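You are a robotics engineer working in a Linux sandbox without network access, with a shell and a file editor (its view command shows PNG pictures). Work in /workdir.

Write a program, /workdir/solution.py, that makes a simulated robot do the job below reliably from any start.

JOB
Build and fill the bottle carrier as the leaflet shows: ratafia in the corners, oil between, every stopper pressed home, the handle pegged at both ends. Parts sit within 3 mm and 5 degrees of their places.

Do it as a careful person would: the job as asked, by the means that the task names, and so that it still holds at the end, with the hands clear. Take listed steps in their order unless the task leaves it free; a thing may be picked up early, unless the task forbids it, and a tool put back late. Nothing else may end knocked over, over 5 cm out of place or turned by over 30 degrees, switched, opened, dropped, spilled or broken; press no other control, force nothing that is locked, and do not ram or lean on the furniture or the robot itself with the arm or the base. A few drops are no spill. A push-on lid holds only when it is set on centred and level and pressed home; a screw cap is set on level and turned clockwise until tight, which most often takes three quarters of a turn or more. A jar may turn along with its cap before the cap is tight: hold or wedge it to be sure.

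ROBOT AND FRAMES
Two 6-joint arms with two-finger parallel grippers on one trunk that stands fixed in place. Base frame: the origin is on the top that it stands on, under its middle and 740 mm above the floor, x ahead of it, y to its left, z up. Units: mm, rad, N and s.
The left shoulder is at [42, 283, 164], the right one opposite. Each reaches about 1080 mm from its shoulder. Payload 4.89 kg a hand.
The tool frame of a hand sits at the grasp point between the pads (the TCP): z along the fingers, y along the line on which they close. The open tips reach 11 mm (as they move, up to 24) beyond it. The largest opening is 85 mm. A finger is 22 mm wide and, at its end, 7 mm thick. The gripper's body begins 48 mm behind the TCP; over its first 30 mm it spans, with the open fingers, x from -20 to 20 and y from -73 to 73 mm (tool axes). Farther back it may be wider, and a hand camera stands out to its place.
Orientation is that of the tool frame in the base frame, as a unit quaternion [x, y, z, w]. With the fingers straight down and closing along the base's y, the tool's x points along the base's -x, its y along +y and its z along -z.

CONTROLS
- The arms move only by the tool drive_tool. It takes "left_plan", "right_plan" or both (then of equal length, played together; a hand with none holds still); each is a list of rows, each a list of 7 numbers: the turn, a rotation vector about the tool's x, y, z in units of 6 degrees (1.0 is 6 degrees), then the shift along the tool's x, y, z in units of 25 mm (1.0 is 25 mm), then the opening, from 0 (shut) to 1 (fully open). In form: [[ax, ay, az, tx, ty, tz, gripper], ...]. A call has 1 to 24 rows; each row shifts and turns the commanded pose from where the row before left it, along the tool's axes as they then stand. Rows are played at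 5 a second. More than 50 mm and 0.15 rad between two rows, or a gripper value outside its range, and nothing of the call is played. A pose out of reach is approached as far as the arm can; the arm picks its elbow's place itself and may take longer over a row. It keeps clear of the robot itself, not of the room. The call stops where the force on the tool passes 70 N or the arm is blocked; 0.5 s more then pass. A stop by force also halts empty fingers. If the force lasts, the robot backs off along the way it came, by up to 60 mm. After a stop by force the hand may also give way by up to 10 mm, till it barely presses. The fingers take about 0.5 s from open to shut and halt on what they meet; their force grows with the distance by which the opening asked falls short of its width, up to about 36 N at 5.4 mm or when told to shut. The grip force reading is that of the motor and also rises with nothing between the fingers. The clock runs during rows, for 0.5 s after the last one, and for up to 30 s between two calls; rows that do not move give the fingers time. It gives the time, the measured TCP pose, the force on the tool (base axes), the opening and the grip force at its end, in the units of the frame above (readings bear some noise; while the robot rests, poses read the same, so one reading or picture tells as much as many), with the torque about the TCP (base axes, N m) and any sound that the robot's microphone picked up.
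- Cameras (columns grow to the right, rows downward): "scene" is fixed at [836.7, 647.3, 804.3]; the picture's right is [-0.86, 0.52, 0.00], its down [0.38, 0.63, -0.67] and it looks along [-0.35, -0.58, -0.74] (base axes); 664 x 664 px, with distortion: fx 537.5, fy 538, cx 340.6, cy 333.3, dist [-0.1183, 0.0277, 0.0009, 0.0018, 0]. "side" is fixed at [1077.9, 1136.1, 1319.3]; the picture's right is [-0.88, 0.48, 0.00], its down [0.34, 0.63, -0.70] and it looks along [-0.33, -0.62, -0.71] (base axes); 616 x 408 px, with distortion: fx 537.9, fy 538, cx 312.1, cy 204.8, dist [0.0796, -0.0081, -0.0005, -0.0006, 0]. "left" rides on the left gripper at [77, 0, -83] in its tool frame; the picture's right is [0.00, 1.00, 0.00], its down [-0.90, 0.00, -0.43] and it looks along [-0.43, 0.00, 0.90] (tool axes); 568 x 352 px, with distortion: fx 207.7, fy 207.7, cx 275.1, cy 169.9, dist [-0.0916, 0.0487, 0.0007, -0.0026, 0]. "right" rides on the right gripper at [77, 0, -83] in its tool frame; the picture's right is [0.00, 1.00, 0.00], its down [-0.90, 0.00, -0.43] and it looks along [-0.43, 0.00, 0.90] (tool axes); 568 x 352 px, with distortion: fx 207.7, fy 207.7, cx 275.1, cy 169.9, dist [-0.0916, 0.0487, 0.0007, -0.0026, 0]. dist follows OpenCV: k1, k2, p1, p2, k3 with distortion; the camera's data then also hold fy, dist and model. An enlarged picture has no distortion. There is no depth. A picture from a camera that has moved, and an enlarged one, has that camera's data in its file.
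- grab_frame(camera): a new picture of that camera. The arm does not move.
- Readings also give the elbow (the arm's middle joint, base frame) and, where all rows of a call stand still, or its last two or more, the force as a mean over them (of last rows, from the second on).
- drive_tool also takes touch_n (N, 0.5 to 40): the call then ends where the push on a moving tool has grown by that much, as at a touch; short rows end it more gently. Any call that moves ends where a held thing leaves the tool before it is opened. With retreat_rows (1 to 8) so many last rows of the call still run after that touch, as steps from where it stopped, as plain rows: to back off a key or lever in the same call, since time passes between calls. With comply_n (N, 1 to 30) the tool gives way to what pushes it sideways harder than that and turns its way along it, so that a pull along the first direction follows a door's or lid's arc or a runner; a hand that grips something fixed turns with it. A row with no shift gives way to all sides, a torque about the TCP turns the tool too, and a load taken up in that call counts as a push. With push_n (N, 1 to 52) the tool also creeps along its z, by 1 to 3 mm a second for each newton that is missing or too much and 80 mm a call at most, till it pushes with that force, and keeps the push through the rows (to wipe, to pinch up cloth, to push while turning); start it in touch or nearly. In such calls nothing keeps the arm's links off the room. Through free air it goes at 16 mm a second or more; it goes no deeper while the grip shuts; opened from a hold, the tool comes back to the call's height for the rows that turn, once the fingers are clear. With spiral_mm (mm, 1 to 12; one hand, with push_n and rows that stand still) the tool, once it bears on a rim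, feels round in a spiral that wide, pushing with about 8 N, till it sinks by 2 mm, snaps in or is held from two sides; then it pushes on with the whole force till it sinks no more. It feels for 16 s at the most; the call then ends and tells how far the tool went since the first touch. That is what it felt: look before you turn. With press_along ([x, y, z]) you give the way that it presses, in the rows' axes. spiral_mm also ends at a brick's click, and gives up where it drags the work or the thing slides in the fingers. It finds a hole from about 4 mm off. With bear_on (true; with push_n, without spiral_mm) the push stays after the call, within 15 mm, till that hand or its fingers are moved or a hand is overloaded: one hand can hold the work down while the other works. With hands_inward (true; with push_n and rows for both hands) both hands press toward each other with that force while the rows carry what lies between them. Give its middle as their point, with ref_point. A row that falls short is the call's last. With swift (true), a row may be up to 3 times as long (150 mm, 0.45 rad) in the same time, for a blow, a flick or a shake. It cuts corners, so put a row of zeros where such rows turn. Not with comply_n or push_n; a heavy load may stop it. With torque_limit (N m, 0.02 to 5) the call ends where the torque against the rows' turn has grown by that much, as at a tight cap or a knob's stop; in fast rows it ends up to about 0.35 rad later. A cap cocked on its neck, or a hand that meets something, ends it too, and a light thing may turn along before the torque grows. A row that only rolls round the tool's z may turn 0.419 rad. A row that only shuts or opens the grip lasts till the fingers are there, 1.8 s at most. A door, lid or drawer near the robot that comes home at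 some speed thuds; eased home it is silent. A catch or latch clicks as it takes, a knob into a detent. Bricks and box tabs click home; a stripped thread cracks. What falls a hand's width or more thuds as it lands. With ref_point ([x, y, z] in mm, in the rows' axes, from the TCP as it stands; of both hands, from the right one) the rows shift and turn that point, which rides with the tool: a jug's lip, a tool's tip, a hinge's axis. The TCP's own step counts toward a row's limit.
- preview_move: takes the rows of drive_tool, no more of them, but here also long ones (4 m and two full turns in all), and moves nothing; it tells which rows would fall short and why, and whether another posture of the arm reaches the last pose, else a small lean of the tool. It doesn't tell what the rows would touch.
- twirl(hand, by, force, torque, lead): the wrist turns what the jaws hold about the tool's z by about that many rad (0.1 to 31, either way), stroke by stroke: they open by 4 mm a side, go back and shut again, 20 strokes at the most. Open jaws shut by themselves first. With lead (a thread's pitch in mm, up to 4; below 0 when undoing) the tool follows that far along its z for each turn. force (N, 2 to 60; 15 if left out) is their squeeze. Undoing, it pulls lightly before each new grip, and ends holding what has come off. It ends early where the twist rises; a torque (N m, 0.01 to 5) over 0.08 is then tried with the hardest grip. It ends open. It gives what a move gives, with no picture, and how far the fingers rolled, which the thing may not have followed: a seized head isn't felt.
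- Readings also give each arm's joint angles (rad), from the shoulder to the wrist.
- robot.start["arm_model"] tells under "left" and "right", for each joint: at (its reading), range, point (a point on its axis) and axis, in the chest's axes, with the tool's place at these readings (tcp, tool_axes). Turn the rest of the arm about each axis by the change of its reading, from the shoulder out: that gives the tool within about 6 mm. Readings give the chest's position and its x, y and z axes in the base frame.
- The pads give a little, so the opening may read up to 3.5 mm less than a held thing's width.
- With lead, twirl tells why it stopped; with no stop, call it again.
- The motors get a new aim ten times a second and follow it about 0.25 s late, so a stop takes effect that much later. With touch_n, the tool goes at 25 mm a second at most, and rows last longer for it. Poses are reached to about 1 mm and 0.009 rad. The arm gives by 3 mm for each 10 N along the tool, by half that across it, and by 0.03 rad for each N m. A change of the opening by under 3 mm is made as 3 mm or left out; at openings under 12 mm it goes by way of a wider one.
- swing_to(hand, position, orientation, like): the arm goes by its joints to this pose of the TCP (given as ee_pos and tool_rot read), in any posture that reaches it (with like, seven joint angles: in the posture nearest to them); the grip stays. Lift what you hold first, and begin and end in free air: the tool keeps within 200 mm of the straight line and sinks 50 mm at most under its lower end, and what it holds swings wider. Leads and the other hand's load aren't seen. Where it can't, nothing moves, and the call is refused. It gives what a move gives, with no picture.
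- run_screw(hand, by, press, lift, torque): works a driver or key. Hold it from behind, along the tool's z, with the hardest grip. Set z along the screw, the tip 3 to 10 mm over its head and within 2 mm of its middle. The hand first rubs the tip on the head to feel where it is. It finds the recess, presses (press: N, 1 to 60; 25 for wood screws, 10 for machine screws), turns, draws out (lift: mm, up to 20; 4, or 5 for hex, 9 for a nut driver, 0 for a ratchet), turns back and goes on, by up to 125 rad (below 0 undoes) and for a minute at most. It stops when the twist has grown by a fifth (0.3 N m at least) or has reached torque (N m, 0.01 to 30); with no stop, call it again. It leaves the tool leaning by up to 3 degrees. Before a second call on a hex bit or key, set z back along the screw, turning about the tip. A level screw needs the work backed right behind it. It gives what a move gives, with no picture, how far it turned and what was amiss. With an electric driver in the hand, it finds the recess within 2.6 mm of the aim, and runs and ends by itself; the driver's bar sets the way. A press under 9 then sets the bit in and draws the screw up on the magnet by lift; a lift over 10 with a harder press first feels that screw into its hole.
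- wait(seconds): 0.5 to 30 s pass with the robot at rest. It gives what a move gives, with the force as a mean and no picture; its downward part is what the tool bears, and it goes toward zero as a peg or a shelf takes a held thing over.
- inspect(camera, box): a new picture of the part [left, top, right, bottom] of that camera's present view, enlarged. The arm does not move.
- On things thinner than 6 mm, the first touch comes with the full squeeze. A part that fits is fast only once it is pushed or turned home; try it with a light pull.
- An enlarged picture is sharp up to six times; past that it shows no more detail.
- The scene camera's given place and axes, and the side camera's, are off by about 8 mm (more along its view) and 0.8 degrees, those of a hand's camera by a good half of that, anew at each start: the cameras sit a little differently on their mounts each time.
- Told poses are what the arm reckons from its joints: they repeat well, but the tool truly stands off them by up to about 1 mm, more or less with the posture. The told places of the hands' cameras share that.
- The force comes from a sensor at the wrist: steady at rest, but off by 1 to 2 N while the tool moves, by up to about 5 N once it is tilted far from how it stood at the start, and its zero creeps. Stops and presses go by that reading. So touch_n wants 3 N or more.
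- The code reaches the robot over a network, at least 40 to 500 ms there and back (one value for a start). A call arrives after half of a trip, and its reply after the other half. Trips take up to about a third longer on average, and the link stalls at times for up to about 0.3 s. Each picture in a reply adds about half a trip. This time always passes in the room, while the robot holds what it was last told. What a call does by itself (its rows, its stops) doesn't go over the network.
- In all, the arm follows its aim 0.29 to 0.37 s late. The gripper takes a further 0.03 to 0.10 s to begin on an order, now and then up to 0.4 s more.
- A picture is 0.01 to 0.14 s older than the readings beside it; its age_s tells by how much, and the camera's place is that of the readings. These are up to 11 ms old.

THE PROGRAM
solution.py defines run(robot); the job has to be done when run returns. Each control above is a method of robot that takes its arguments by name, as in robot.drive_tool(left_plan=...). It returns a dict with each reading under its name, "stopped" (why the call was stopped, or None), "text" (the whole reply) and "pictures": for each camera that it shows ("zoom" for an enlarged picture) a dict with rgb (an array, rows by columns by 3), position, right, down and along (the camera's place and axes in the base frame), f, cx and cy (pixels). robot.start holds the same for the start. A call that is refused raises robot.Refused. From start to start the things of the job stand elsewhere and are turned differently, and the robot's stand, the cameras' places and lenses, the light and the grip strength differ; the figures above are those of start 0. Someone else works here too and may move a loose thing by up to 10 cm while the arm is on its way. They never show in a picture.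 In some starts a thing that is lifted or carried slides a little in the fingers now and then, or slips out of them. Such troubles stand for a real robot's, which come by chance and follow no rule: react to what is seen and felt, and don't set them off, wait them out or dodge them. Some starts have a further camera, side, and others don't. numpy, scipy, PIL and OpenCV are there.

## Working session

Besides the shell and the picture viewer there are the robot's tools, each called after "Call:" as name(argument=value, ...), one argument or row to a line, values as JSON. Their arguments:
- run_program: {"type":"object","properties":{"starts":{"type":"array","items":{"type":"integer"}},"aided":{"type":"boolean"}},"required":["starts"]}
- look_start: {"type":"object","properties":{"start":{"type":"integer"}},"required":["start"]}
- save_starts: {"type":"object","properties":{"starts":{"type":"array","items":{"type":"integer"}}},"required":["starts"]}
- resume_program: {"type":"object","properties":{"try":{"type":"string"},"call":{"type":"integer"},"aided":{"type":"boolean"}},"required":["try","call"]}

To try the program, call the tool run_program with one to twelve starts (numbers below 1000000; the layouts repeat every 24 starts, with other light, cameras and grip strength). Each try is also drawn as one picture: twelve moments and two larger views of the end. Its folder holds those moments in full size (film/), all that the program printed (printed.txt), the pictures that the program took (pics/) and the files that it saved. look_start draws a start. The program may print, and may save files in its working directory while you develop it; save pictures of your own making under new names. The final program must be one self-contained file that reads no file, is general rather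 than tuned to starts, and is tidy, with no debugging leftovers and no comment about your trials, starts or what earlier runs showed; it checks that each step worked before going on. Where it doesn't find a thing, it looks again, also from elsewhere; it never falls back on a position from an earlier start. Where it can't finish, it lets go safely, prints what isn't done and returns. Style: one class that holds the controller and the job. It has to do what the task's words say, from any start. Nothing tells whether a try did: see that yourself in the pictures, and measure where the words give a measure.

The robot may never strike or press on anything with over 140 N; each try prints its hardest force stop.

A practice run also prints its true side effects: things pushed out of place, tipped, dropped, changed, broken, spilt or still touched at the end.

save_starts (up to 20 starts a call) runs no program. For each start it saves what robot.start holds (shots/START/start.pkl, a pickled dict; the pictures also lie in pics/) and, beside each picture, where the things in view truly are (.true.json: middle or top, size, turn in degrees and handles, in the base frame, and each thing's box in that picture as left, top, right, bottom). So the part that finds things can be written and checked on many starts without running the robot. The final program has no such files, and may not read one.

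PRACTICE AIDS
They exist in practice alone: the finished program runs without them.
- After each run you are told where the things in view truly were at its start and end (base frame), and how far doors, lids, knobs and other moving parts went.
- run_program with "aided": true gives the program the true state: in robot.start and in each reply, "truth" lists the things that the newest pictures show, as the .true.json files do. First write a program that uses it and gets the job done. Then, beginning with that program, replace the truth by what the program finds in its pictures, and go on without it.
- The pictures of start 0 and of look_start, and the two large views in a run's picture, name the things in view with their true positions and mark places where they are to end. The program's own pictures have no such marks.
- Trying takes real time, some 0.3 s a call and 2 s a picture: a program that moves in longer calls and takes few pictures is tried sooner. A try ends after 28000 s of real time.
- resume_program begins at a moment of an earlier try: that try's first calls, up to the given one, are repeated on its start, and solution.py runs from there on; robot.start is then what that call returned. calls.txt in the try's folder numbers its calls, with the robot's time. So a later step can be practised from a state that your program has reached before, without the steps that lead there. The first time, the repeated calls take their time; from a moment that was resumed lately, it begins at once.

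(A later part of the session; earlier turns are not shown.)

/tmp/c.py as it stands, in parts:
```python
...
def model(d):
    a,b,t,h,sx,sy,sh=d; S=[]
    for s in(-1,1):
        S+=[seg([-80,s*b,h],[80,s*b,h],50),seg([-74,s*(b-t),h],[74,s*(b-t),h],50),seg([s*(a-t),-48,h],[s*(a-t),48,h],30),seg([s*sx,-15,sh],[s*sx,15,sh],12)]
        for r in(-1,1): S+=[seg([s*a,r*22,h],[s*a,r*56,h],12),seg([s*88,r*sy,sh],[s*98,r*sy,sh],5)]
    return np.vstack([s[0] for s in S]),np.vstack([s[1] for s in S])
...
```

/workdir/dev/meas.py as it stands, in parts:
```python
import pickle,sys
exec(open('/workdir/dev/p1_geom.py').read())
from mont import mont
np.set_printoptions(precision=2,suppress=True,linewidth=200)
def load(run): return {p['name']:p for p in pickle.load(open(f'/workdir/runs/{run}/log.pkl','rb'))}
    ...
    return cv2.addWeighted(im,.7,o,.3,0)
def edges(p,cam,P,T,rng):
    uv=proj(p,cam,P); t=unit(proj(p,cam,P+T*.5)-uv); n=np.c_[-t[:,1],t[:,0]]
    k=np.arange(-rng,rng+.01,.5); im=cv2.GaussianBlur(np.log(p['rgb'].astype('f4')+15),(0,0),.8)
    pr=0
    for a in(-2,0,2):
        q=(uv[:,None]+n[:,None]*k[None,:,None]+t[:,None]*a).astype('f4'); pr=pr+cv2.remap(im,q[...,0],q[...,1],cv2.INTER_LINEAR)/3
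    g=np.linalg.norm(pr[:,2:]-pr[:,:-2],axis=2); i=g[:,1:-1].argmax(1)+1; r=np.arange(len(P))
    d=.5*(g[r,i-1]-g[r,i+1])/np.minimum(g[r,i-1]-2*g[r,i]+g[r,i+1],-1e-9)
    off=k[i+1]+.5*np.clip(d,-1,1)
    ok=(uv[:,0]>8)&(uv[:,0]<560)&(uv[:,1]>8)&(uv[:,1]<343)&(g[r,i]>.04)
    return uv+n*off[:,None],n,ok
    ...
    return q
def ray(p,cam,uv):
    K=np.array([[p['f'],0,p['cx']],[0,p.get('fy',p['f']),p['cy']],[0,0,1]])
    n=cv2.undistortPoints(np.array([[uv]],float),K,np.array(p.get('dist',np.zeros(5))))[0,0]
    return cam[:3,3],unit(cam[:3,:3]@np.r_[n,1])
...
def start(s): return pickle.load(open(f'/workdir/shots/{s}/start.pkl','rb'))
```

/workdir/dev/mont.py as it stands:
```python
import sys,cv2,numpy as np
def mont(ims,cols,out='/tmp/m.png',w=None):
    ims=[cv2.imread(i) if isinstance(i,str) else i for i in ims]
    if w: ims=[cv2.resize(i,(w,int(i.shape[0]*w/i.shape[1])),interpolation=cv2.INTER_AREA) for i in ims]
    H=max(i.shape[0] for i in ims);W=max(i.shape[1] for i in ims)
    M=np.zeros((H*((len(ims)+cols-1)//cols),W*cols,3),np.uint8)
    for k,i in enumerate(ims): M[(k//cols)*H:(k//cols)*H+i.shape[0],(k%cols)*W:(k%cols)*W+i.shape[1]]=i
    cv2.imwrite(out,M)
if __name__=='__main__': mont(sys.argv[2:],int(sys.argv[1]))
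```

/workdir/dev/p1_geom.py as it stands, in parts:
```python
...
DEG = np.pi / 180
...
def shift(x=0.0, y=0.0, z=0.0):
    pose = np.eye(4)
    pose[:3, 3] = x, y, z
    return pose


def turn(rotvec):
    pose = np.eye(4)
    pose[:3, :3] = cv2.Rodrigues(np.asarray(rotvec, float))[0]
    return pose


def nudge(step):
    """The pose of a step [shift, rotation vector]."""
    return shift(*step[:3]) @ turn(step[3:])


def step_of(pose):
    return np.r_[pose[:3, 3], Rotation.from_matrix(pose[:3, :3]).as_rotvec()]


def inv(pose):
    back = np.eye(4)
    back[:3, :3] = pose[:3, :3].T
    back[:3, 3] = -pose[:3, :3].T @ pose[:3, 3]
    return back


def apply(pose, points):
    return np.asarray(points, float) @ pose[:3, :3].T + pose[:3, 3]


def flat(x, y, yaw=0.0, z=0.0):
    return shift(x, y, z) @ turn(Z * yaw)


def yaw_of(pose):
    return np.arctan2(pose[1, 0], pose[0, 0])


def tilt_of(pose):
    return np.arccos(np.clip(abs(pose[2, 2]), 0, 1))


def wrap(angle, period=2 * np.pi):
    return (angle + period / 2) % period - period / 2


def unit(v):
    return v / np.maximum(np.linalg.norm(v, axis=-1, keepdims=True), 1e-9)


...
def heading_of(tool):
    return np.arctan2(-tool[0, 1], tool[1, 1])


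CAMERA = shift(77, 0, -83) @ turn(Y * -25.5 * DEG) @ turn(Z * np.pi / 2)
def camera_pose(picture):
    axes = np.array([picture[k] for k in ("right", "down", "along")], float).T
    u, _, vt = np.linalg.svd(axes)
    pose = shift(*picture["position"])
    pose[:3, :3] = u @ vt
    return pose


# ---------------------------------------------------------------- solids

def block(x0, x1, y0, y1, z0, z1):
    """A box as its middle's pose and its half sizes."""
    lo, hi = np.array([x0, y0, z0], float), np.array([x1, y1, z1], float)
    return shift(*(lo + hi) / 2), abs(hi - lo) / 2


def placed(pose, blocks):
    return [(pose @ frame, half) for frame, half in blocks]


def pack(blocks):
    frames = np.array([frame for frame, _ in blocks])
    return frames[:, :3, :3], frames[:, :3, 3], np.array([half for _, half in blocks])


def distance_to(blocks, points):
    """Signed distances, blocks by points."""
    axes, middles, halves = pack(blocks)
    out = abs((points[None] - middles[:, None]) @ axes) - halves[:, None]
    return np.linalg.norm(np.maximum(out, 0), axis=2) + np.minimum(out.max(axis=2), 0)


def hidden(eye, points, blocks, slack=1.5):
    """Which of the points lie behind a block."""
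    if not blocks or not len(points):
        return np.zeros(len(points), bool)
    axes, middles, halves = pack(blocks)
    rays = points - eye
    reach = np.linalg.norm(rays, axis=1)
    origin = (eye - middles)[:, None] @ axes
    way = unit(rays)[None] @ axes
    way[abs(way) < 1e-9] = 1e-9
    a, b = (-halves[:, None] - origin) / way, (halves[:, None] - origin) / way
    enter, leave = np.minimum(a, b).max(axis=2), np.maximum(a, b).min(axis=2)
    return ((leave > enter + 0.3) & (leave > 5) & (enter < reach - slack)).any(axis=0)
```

```bash
cd /workdir; python3 - <<'E'
s=open('dev/p1_geom.py').read()
s=s[:s.index('# ---------------------------------------------------------------- solids')]
s+='''# ---------------------------------------------------------------- solids

def block(x0, x1, y0, y1, z0, z1):
    """A box: the pose of its middle, its half sizes, and that it is not round."""
    lo, hi = np.array([x0, y0, z0], float), np.array([x1, y1, z1], float)
    return shift(*(lo + hi) / 2), abs(hi - lo) / 2, False


def drum(radius, z0, z1):
    return block(-radius, radius, -radius, radius, z0, z1)[:2] + (True,)


def placed(pose, blocks):
    return [(pose @ frame, half, is_round) for frame, half, is_round in blocks]


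def pack(blocks):
    frames, halves, is_round = (np.array(column) for column in zip(*blocks))
    return frames[:, :3, :3], frames[:, :3, 3], halves, is_round


def distance_to(blocks, points):
    """Each point's signed distance to the nearest block."""
    axes, middles, halves, is_round = pack(blocks)
    local = abs((points[None] - middles[:, None]) @ axes)
    local[is_round, :, :2] = np.linalg.norm(local[is_round, :, :2], axis=2, keepdims=True) * [1, 0]
    out = local - halves[:, None]
    return (np.linalg.norm(np.maximum(out, 0), axis=2) + np.minimum(out.max(axis=2), 0)).min(axis=0)


def hidden(eye, points, blocks):
    """Which of the points lie behind a block."""
    if not blocks or not len(points):
        return np.zeros(len(points), bool)
    axes, middles, halves, is_round = pack(blocks)
    origin = (eye - middles)[:, None] @ axes
    way = unit(points - eye)[None] @ axes
    way[abs(way) < 1e-9] = 1e-9
    a, b = (-halves[:, None] - origin) / way, (halves[:, None] - origin) / way
    enter, leave = np.minimum(a, b), np.maximum(a, b)
    o, w = origin[is_round, :, :2], way[is_round, :, :2]
    nearest = -(o * w).sum(2) / (w * w).sum(2)
    room = halves[is_round, :1] ** 2 - ((o + w * nearest[..., None]) ** 2).sum(2)
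    chord = np.sqrt(np.maximum(room, 0) / (w * w).sum(2))
    enter[is_round, :, :2], leave[is_round, :, :2] = (nearest - chord)[..., None], (nearest + chord)[..., None]
    enter, leave = enter.max(axis=2), leave.min(axis=2)
    return ((leave > enter + 0.5) & (leave > 5) & (enter < np.linalg.norm(points - eye, axis=1) - 2)).any(axis=0)


def skin(blocks, pitch):
    """Points all over the blocks' surfaces."""
    points = []
    for frame, half, is_round in blocks:
        ticks = [np.linspace(-1, 1, int(2 * h / pitch) + 2) for h in half]
        grid = np.stack(np.meshgrid(*ticks), -1).reshape(-1, 3)
        grid = grid[abs(grid).max(axis=1) > 0.999]
        if is_round:
            grid[:, :2] = unit(grid[:, :2]) * abs(grid[:, :2]).max(axis=1, keepdims=True)
        points.append(apply(frame, grid * half))
    return np.vstack(points)


# ---------------------------------------------------------------- edges
# An edge sample is a row: point, direction, the normals of its two faces, and
# whether it shows also where both faces are seen.

def ridge(a, b, normal1, normal2, pitch, sharp=True):
    a, b = np.asarray(a, float), np.asarray(b, float)
    count = max(1, round(np.linalg.norm(b - a) / pitch))
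    points = a + (b - a) * ((np.arange(count) + 0.5) / count)[:, None]
    return np.c_[points, np.tile(np.r_[unit(b - a), normal1, normal2, sharp], (count, 1))]


def edges_of(blocks, pitch):
    """The outer edges of blocks that are joined to one body."""
    rows = []
    for frame, half, _ in blocks:
        for along, first, second in ((X, Z, Y), (Y, Z, X), (Z, X, Y)):
            for n1, n2 in ((first * i, second * j) for i in (1, -1) for j in (1, -1)):
                middle = frame[:3, 3] + (n1 + n2) * half
                n1, n2 = (n2, n1) if n1[2] < 0 else (n1, n2)
                rows.append(ridge(middle - along * half, middle + along * half, n1, n2, pitch, n1[2] > 0))
    rows = np.vstack(rows)
    aside = (rows[:, 6:9] - rows[:, 9:12]) * 0.3
    return rows[(distance_to(blocks, rows[:, :3] + aside) > 0) & (distance_to(blocks, rows[:, :3] - aside) > 0)]


def lathe(profile, pitch, sharp=(), facets=48):
    """The edges of a profile [(radius, z), ...], listed from below, that is turned about z."""
    profile = np.array(profile, float)
    slopes = unit(np.diff(profile, axis=0))
    normals = np.c_[slopes[:, 1], np.zeros(len(slopes)), -slopes[:, 0]]
    points = np.c_[profile[:, 0], np.zeros(len(profile)), profile[:, 1]]
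    half = turn(Z * np.pi / facets)[:3, :3]
    rows = [ridge(points[i], points[i + 1], half @ n, half.T @ n, pitch, False)
            for i, n in enumerate(normals) if abs(n[2]) < 0.6]
    rows += [np.r_[points[i], Y, normals[i], normals[i - 1], i in sharp][None] for i in range(1, len(normals))]
    return np.vstack([moved(turn(Z * 2 * np.pi * k / facets), np.vstack(rows)) for k in range(facets)])


def ring(radius, facets=48):
    """The edge of a hole in a face that looks along z."""
    row = np.r_[X * radius, Y, Z, -X, True][None]
    return np.vstack([moved(turn(Z * 2 * np.pi * k / facets), row) for k in range(facets)])


def moved(pose, edges):
    turned = (edges[:, :12].reshape(-1, 4, 3) @ pose[:3, :3].T).reshape(-1, 12)
    return np.c_[turned[:, :3] + pose[:3, 3], turned[:, 3:], edges[:, 12]]


'''
open('dev/p1_geom.py','w').write(s)
E
cat > dev/p2_parts.py <<'E'
# ---------------------------------------------------------------- the parts
# Each part's origin is under its middle; a peg's is in the middle of its head.

SIDES = (1, -1)
RIM, FLOOR, CELL = 58.0, 8.0, 53.0
SOCKET_FACE, HOLE_HEIGHT = 99.7, 36.2
BOTTLE_HEIGHT, CORK_HEIGHT, SHANK = 125.0, 29.0, 15.0
HANDLE_HEIGHT, BAR_HEIGHT, BAR_RADIUS = 175.0, 163.0, 9.0
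PIN_TIP = 30.0
ALONG_X = turn(Y * np.pi / 2)

BRIGHT = (1.0, 0.0, 0.0)
REDDER = (0.7, -1.0, 0.0)


def shape(blocks, edges, tone=None):
    """Tone is the mix of red, green and blue in which the part stands out from what is behind it."""
    return Bag(blocks=blocks, edges=edges, tone=tone, skin=skin(blocks, 12))


def boxy(blocks, pitch, tone=None):
    return shape(blocks, edges_of(blocks, pitch), tone)


def carrier_shape():
    blocks = [block(-85, 85, -58.5, 58.5, 0, FLOOR)]
    for s in SIDES:
        blocks += [block(-85, 85, s * 50.5, s * 58.5, 0, RIM), block(s * 77, s * 85, -50.5, 50.5, 0, RIM),
                   block(s * 93.6, s * SOCKET_FACE, -18.4, 18.4, 0, RIM)]
        blocks += [block(s * 85, s * 93.6, t * 11.4, t * 18.4, 0, RIM) for t in SIDES]
    edges = edges_of(blocks, 2.5)
    return shape(blocks, edges[edges[:, 2] > 10], BRIGHT)


def divider_shape(half_length, slots, slots_up):
    cuts = [-half_length] + [x + s * 2.9 for x in slots for s in (-1, 1)] + [half_length]
    whole, cut = ((0, 25), (25, 50)) if slots_up else ((25, 50), (0, 25))
    blocks = [block(-half_length, half_length, -2.5, 2.5, *whole)]
    return boxy(blocks + [block(a, b, -2.5, 2.5, *cut) for a, b in zip(cuts[::2], cuts[1::2])], 1.5)


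def bottle_shape():
    profile = [(0, 0), (19.5, 0), (21.6, 2.5), (21.6, 70), (20.5, 78), (16.5, 87), (12.2, 94), (11, 99),
               (11, 117), (12.5, 118.5), (12.5, 124.3), (11.8, 125), (0, 125)]
    edges = np.vstack([lathe(profile, 3), moved(shift(z=123.8), ring(8.2))])
    return shape([drum(21.6, 0, 78), drum(18, 78, 90), drum(12.5, 90, BOTTLE_HEIGHT)], edges)


def cork_shape():
    profile = [(0, 0), (7, 0), (8.3, 2.5), (8.3, SHANK), (13.5, SHANK), (13.5, 27.3), (11.8, 29), (0, 29)]
    return shape([drum(8.3, 0, SHANK), drum(13.5, SHANK, 27.3)], lathe(profile, 2), BRIGHT)


def handle_shape():
    legs = [block(s * 85.3, s * 93.3, -11, 11, 0, HANDLE_HEIGHT) for s in SIDES]
    bar = shift(z=BAR_HEIGHT) @ ALONG_X
    edges = np.vstack([edges_of(legs, 2.5), moved(bar, lathe([(BAR_RADIUS, -83), (BAR_RADIUS, 83)], 4))])
    return shape(legs + placed(bar, [drum(BAR_RADIUS, -85.3, 85.3)]), edges)


def peg_shape():
    head = [block(-9, 9, -9, 9, -9, 9)]
    pin = lathe([(3.5, 9.5), (3.5, PIN_TIP - 3), (2, PIN_TIP), (0, PIN_TIP)], 1, facets=32)
    edges = edges_of([block(-8.8, 8.8, -8.8, 8.8, -8.8, 8.8)], 1)
    edges[:, 12] = 0
    return shape(head + placed(ALONG_X, [drum(3.5, 9, PIN_TIP)]), np.vstack([edges, moved(ALONG_X, pin)]))


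def leaflet_shape():
    """The origin is in the middle of the sheet's foot; it faces along x."""
    sheet = placed(turn(Y * -30 * DEG), [block(-8, 0, -211, 211, 0, 304)])
    return shape(sheet + [block(-215, -5, -190, 190, 0, 8), block(-150, -75, -170, 170, 0, 130)], None)


SHAPES = {
    "carrier": carrier_shape(),
    "long divider": divider_shape(76.6, (-CELL / 2, CELL / 2), True),
    "short divider": divider_shape(50.1, (0,), False),
    "bottle": bottle_shape(),
    "cork": cork_shape(),
    "handle": handle_shape(),
    "peg": peg_shape(),
    "leaflet": leaflet_shape(),
    "rack": boxy([block(-42, 42, -58, 58, 0, 26)], 3),
    "tray": boxy([block(-70, 70, -45, 45, 0, 21)], 3),
    "stand": boxy([block(-112, 112, -32, 32, 0, 12)] + [block(s * 78, s * 101, -19, 19, 12, 32) for s in SIDES], 3),
}


# ---------------------------------------------------------------- the robot

POST = [drum(54, 0, 50), drum(32, 50, 100), block(-115, 64, -30, 30, 82, 118)] + placed(
    shift(z=110) @ turn(Y * -15 * DEG), [block(-20, 20, -20, 20, 0, 700)])


def tip_reach(width):
    """How far the fingertips stand beyond the TCP."""
    return 24.3 - 57.15 + np.sqrt(57.15 ** 2 - (width / 2 - 6.5) ** 2)


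def hand_blocks(width):
    h, t = width / 2, tip_reach(width)
    blocks = [block(-20, 20, -min(78, 63 + width / 5), min(78, 63 + width / 5), -97, min(-48, t - 72)),
              drum(38, -142, -97), block(-57, -30, -25, 25, -126, -80)]
    for s in SIDES:
        blocks += [block(-11, 11, s * h, s * (h + 7), t - 38, t),
                   block(-12.5, 12.5, s * (h + 7), s * (h + 12.5), t - 40, t - 7),
                   block(-15, 15, s * h, s * (h + 34), t - 56, t - 39),
                   block(-19.5, 19.5, s * h * 0.6, s * min(78, h + 44), t - 72, t - 56)]
    return blocks


CAMERA_BODY = [block(38, 98, -19, 19, -126, -81)]


def pad_shape():
    """The outline of the open pads, as their hand's camera sees it."""
    rows = []
    for s in SIDES:
        inner, outer, tip = s * 42.6, s * 48.6, 11.0
        rows += [ridge((-11, inner, -20), (-11, inner, 6), -s * Y, -X, 0.6),
                 ridge((-7, inner, tip), (7, inner, tip), -s * Y, Z, 0.4),
                 ridge((9.5, inner + s, tip - 1), (9.5, outer - s * 0.5, tip - 1), X, Z, 0.2),
                 ridge((11, outer, 2), (11, outer, 7), X, s * Y, 0.3)]
    return Bag(blocks=[], edges=np.vstack(rows), tone=None)


def arm_spheres(model):
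    """Spheres round an arm's links at the model's joint readings: link, middle and radius."""
    p, axis = np.array(model["point"], float), np.array(model["axis"], float)
    aside, tool_z = unit(p[1] - p[0]), np.array(model["tool_axes"][2], float)
    elbow, wrist = p[3] + aside * 131, p[6] - tool_z * 100
    links = [(0, p[0] - Z * 120, p[0] + Z * 20, 70), (0, p[0], p[1] + aside * 20, 64), (1, p[1], elbow, 56),
             (3, elbow + aside * 15, p[3], 62), (3, p[3], p[4], 46), (4, p[4] - aside * 10, p[5], 45),
             (4, p[5] - unit(wrist - p[5]) * 15, wrist, 45), (5, wrist - tool_z * 15, p[6], 44)]
    rows = [np.r_[link, a + (b - a) * t, radius] for link, a, b, radius in links
            for t in np.linspace(0, 1, int(np.linalg.norm(b - a) / 30) + 2)]
    return np.array(rows)


HAND_SPHERES = np.array([[0, 0, -110, 48], [70, 0, -100, 36], [0, 45, -65, 38], [0, -45, -65, 38],
                         [0, 30, -10, 32], [0, -30, -10, 32]], float)


def link_poses(arm, angles):
    """How each link has moved from where the model has it."""
    poses, pose = [], np.eye(4)
    for point, axis, angle in zip(arm.points, arm.axes, angles - arm.at):
        joint = turn(axis * angle)
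        joint[:3, 3] = point - joint[:3, :3] @ point
        pose = pose @ joint
        poses.append(pose)
    return np.array(poses)


def follow(arm, angles, goal):
    """The joint angles near the given ones that put the tool at the goal, or None."""
    for _ in range(8):
        poses = link_poses(arm, angles)
        tool = poses[-1] @ arm.tool
        error = np.r_[goal[:3, 3] - tool[:3, 3], 200 * cv2.Rodrigues(goal[:3, :3] @ tool[:3, :3].T)[0].ravel()]
        if np.linalg.norm(error) < 1.0:
            inside = (angles >= arm.range[:, 0] + 0.05) & (angles <= arm.range[:, 1] - 0.05)
            return angles if np.all(inside | ~arm.axes.any(axis=1)) else None
        axes = (poses[:, :3, :3] @ arm.axes[..., None])[..., 0]
        points = (poses[:, :3, :3] @ arm.points[..., None])[..., 0] + poses[:, :3, 3]
        slope = np.c_[np.cross(axes, tool[:3, 3] - points), 200 * axes].T
        angles = angles + np.clip(slope.T @ np.linalg.solve(slope @ slope.T + 25 * np.eye(6), error), -0.5, 0.5)
    return None


def line(start, goal, pace=45.0, swing=0.13, laps=0, ease=False):
    """Poses on the straight way to the goal, one for each row; laps picks the way round."""
    spin = wrap(heading_of(goal) - heading_of(start)) + 2 * np.pi * laps
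    rest = step_of(inv(start) @ turn(Z * -spin) @ goal)[3:]
    way = goal[:3, 3] - start[:3, 3]
    count = max(1, int(np.ceil(max(np.linalg.norm(way) / pace, (abs(spin) + np.linalg.norm(rest)) / swing))))
    speeds = np.r_[0.25, 0.6, np.ones(count - 1), 0.5, 0.15] if ease else np.ones(count)
    poses = []
    for t in np.cumsum(speeds) / speeds.sum():
        pose = turn(Z * spin * t) @ start @ turn(rest * t)
        pose[:3, 3] = start[:3, 3] + way * t
        poses.append(pose)
    return poses


E
cat > dev/p3_vision.py <<'E'
# ---------------------------------------------------------------- fitting shapes to pictures

def make_view(picture, pose, blockers=()):
    """An undistorted picture with its camera's pose and the blocks that hide parts of it."""
    return Bag(rgb=picture["rgb"], pose=pose, f=picture["f"], centre=np.array([picture["cx"], picture["cy"]]),
               blockers=list(blockers), slopes={})


def project(view, points):
    local = (points - view.pose[:3, 3]) @ view.pose[:3, :3]
    return view.centre + view.f * local[..., :2] / np.maximum(local[..., 2:], 1.0)


def in_picture(view, pixels, border=3):
    height, width = view.rgb.shape[:2]
    return ((pixels >= border) & (pixels < [width - 1 - border, height - 1 - border])).all(axis=-1)


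def sample(image, pixels):
    where = pixels.astype(np.float32).reshape(-1, pixels.shape[-2], 2)
    values = cv2.remap(image, where, None, cv2.INTER_LINEAR, borderMode=cv2.BORDER_REPLICATE)
    return values.reshape(pixels.shape[:-1] + image.shape[2:])


def contrast(view, pixels, normals, blur, tone):
    """How strong an edge with each normal is at its pixels, relative to the brightness there."""
    key = round(blur, 1)
    if key not in view.slopes:
        smooth = cv2.GaussianBlur(view.rgb.astype(np.float32), (0, 0), key)
        level = cv2.GaussianBlur(smooth.mean(axis=2), (0, 0), 2 * key + 2)[..., None] + 20
        view.slopes[key] = [cv2.Scharr(smooth, -1, *d) * (key + 0.7) / (13 * level) for d in ((1, 0), (0, 1))]
    across = sum(sample(image, pixels) * normals[..., k:k + 1] for k, image in enumerate(view.slopes[key]))
    return np.linalg.norm(across, axis=-1) / 1.5 if tone is None else np.maximum(-across @ tone, 0)


def outline(part, pose, view, blockers=()):
    """The edge samples of a part that a view shows: points on the part, and outward normals in the picture."""
    eye = apply(inv(pose), view.pose[:3, 3])
    edges = part.edges
    rays = unit(eye - edges[:, :3])
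    front1, front2 = (edges[:, 6:9] * rays).sum(1) > 0, (edges[:, 9:12] * rays).sum(1) > 0
    crease = front1 & front2
    keep = ((front1 != front2) | (crease & (edges[:, 12] > 0))) & (abs((edges[:, 3:6] * rays).sum(1)) < 0.97)
    keep &= in_picture(view, project(view, apply(pose, edges[:, :3])), 5)
    edges, crease = edges[keep], crease[keep]
    outward = edges[:, 9:12] + edges[:, 6:9] * np.where(crease, -1, 1)[:, None]
    points = apply(pose, edges[:, :3])
    seen = ~hidden(eye, edges[:, :3] + 0.4 * (edges[:, 6:9] + edges[:, 9:12]), part.blocks)
    seen &= ~hidden(view.pose[:3, 3], points, view.blockers + list(blockers))
    pixels = project(view, points)
    along = unit(project(view, points + edges[:, 3:6] @ pose[:3, :3].T * 0.1) - pixels)
    normals = np.c_[-along[:, 1], along[:, 0]]
    side = ((project(view, points + outward @ pose[:3, :3].T * 0.1) - pixels) * normals).sum(1)
    return edges[seen, :3], (normals * np.where(side < 0, -1, 1)[:, None])[seen]


def match(part, pose, view, reach, blockers=()):
    """The picture's edge next to each visible sample, within reach (pixels)."""
    points, normals = outline(part, pose, view, blockers)
    if not len(points):
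        return Bag(points=points, normals=normals, pixels=normals, found=np.zeros(0, bool), offset=np.zeros(0))
    pixels = project(view, apply(pose, points))
    steps = np.arange(-np.ceil(reach) - 1, np.ceil(reach) + 1.1, 0.5)
    spots = pixels[:, None] + normals[:, None] * steps[:, None]
    along = np.c_[-normals[:, 1], normals[:, 0]][:, None] * 1.5
    profile = sum(contrast(view, spots + along * k, normals[:, None], 0.8, part.tone) for k in (-1, 0, 1)) / 3
    inner = profile[:, 1:-1]
    peaks = (inner >= profile[:, :-2]) & (inner > profile[:, 2:])
    best = (np.sqrt(inner) * peaks * np.exp(-(steps[1:-1] / reach) ** 2)).argmax(axis=1)
    before, top, after = (profile[np.arange(len(best)), best + k] for k in range(3))
    offset = steps[best + 1] + 0.25 * np.clip((before - after) / np.minimum(before - 2 * top + after, -1e-9), -1, 1)
    found = (top > 0.06) & (top >= before) & (top >= after)
    return Bag(points=points, normals=normals, pixels=pixels + normals * offset[:, None], found=found, offset=offset)


def misfit(view, pose, matches):
    return ((matches.pixels - project(view, apply(pose, matches.points))) * matches.normals).sum(1)[matches.found]


def scale_of(view, pose, part):
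    """Pixels for each mm at the part."""
    return view.f / np.linalg.norm(apply(pose, part.edges[:, :3].mean(axis=0)) - view.pose[:3, 3])


def sweep(part, pose, views, span, pivot, blockers=(), budget=2500):
    """The pose on a grid of +-span round the given one whose edges agree best with the views."""
    arms = part.edges[:, :3] - pivot
    travel = span * np.r_[1, 1, 1, [np.linalg.norm(np.cross(axis, arms), axis=1).max() for axis in (X, Y, Z)]]
    pitch = 0.7
    while np.prod(2 * np.round(travel / pitch) + 1) > budget:
        pitch *= 1.1
    ticks = [np.linspace(-s, s, 2 * n + 1) if n else [0] for s, n in zip(span, np.round(travel / pitch).astype(int))]
    steps = np.stack(np.meshgrid(*ticks), -1).reshape(-1, 6)
    turns = Rotation.from_rotvec(steps[:, 3:]).as_matrix()
    score = np.zeros(len(steps))
    for view in views:
        points, normals = outline(part, pose, view, blockers)
        if len(points) > 5:
            every = len(points) // 160 + 1
            tried = (points[::every] - pivot) @ turns.transpose(0, 2, 1) + steps[:, None, :3] + pivot
            blur = np.clip(0.45 * pitch * scale_of(view, pose, part), 0.8, 8)
            strength = contrast(view, project(view, apply(pose, tried)), normals[::every], blur, part.tone)
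            score += np.tanh(strength / 0.2).sum(axis=1) * np.sqrt(every)
    score *= 1 - 0.04 * ((steps / np.maximum(span, 1e-9)) ** 2).max(axis=1)
    return pose @ shift(*pivot) @ nudge(steps[score.argmax()]) @ shift(*-pivot), pitch


def fit(part, guess, views, span, pivot=(0, 0, 0), blockers=()):
    """The part's pose within about +-span (shift, turn about the pivot, in its own axes) of the guess.

    Also gives the share of its edges that the pictures bear out, their count and the pose's covariance.
    """
    span, pivot = np.asarray(span, float), np.asarray(pivot, float)
    pose, pitch = sweep(part, guess, views, span, pivot, blockers)
    free = span > 0
    prior = np.diag(1 / span[free] ** 2)
    about = lambda step: shift(*pivot) @ nudge(step) @ shift(*-pivot)
    for reach in (max(1.5 * pitch, 1.5), max(0.7 * pitch, 0.9), 0.6, 0.4):
        scales = [scale_of(view, pose, part) for view in views]
        sets = [match(part, pose, view, max(1.8, reach * s), blockers) for view, s in zip(views, scales)]
        width = np.concatenate([np.full(m.found.sum(), max(0.6, 0.35 * reach * s)) for m, s in zip(sets, scales)])
        errors = lambda at: np.concatenate([misfit(view, at, m) for view, m in zip(views, sets)])
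        error = errors(pose)
        slope = np.array([(error - errors(pose @ about(d * 1e-3))) * 1e3 for d in np.eye(6)[free]]).T
        step, drift = np.zeros(6), step_of(shift(*-pivot) @ inv(guess) @ pose @ shift(*pivot))[free]
        for _ in range(6):
            weight = 0.25 / (1 + ((error - slope @ step[free]) / width) ** 2) ** 2
            normal = slope.T @ (slope * weight[:, None]) + prior
            step[free] = np.linalg.solve(normal, slope.T @ (weight * error) - prior @ drift)
        pose = pose @ about(step)
    close = abs(errors(pose)) < 2 * width
    covariance = np.zeros((6, 6))
    covariance[np.ix_(free, free)] = np.linalg.inv(normal)
    return Bag(pose=pose, share=close.sum() / max(1, sum(len(m.points) for m in sets)), count=close.sum(),
               covariance=covariance)


E
cat > dev/lib.py <<'E'
import pickle,sys,time,glob,json
for _f in sorted(glob.glob('/workdir/dev/p[1-4]_*.py')): exec(compile(open(_f).read(),_f,'exec'))
_s=open('/workdir/dev/meas.py').read(); exec(_s[_s.index('from mont'):].replace('def edges(','def edges0(').replace('def ray(','def ray0('))
def draw(view,items,z=1,gamma=.8):
    im=cv2.resize((255*(view.rgb[:,:,::-1]/255.)**gamma).astype('u1'),None,fx=z,fy=z,interpolation=cv2.INTER_CUBIC)
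    for it in items:
        part,pose=it[:2]; m=match(part,pose,view,2,it[2] if len(it)>2 else ())
        for p,f,o in zip(project(view,apply(pose,m.points)),m.found,m.offset):
            cv2.circle(im,tuple(np.round((p+.5)*z-.5).astype(int).tolist()),1 if z>1.5 else 0,(0,255,0) if f and abs(o)<1.2 else (255,0,255),-1)
    return im
def P3(p): return '(%.1f %.1f %.1f | %.2f tilt %.2f)'%(*p[:3,3],yaw_of(p)/DEG,tilt_of(p)/DEG)
E
cat > /tmp/d.py <<'E'
import sys; sys.path.insert(0,'/workdir/dev')
from lib import *
L=load('005_start3'); x,names=pickle.load(open('/tmp/cal.pkl','rb'))
V=lambda n,m=x[:6]:make_view(L[n],camera_pose(L[n])@nudge(m),placed(camera_pose(L[n])@inv(CAMERA),hand_blocks(85)))
ims=[]
def T(kind,g,ns,span,m=x[:6],**k):
    vs=[V(n,m) for n in ns];t=time.time();r=fit(SHAPES[kind],g,vs,span,**k);print(kind,P3(r.pose),'%.2f'%r.share,r.count,np.sqrt(np.diag(r.covariance)),'%.2fs'%(time.time()-t))
    ims.extend(draw(v,[(SHAPES[kind],r.pose)]) for v in vs[:2]);return r
T('carrier',flat(442,33,96*DEG),['r_c1'],[8,8,0,0,0,.1])
T('long divider',flat(365,-185,83*DEG,12),['r_d0','r_d1','r_d2'],[4,4,1,.1,0,.05])
T('bottle',flat(584,-93),['r_b0','r_b1'],[5,5,1,0,0,0])
T('peg',flat(615,45,90*DEG,9),['r_p0','r_p1'],[15,5,1,0,0,.2])
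# left camera from the carrier alone
v=V('l_c0',np.zeros(6));C=flat(*x[6:9]);r=fit(SHAPES['carrier'],C,[v],[8,8,8,0,0,.02]);r=fit(SHAPES['carrier'],r.pose,[v],[2,2,2,.02,.02,.02]);m=step_of(inv(v.pose)@C@inv(r.pose)@v.pose);print(m,r.share)
T('cork',flat(381,237,0,6),['l_k0','l_k1'],[5,5,1,0,0,0],m)
T('handle',flat(464,475,178*DEG,12),['l_h0','l_h1','l_h2','l_h3','l_h4'],[4,4,1,.05,0,.05],m)
ims.append(draw(V('r_f1'),[]))
v=V('r_f1');v.blockers=[];ims[-1]=draw(v,[(pad_shape(),camera_pose(L['r_f1'])@inv(CAMERA)@shift(0,0,.8))])
mont(ims,3)
E
python3 /tmp/d.py
```

```text
carrier (438.6 38.1 0.0 | 92.18 tilt 0.00) 0.91 520 [0.07 0.07 0.   0.   0.   0.  ] 0.15s
long divider (365.0 -184.3 12.2 | 82.36 tilt 0.35) 0.75 921 [0.1  0.08 0.08 0.   0.   0.  ] 0.23s
bottle (584.0 -92.5 0.8 | 0.00 tilt 0.00) 0.70 174 [0.16 0.06 0.25 0.   0.   0.  ] 0.11s
peg (614.2 35.1 9.1 | 89.94 tilt 0.00) 0.76 221 [0.04 0.08 0.13 0.   0.   0.  ] 0.22s
[ 1.13 -0.49  3.13 -0.   -0.01  0.  ] 0.9407265774378585
cork (380.1 237.9 6.3 | 0.00 tilt 0.00) 0.66 86 [0.2  0.06 0.21 0.   0.   0.  ] 0.09s
handle (463.9 476.9 11.0 | 177.96 tilt 0.46) 0.69 557 [0.09 0.47 0.11 0.   0.   0.  ] 0.40s
```

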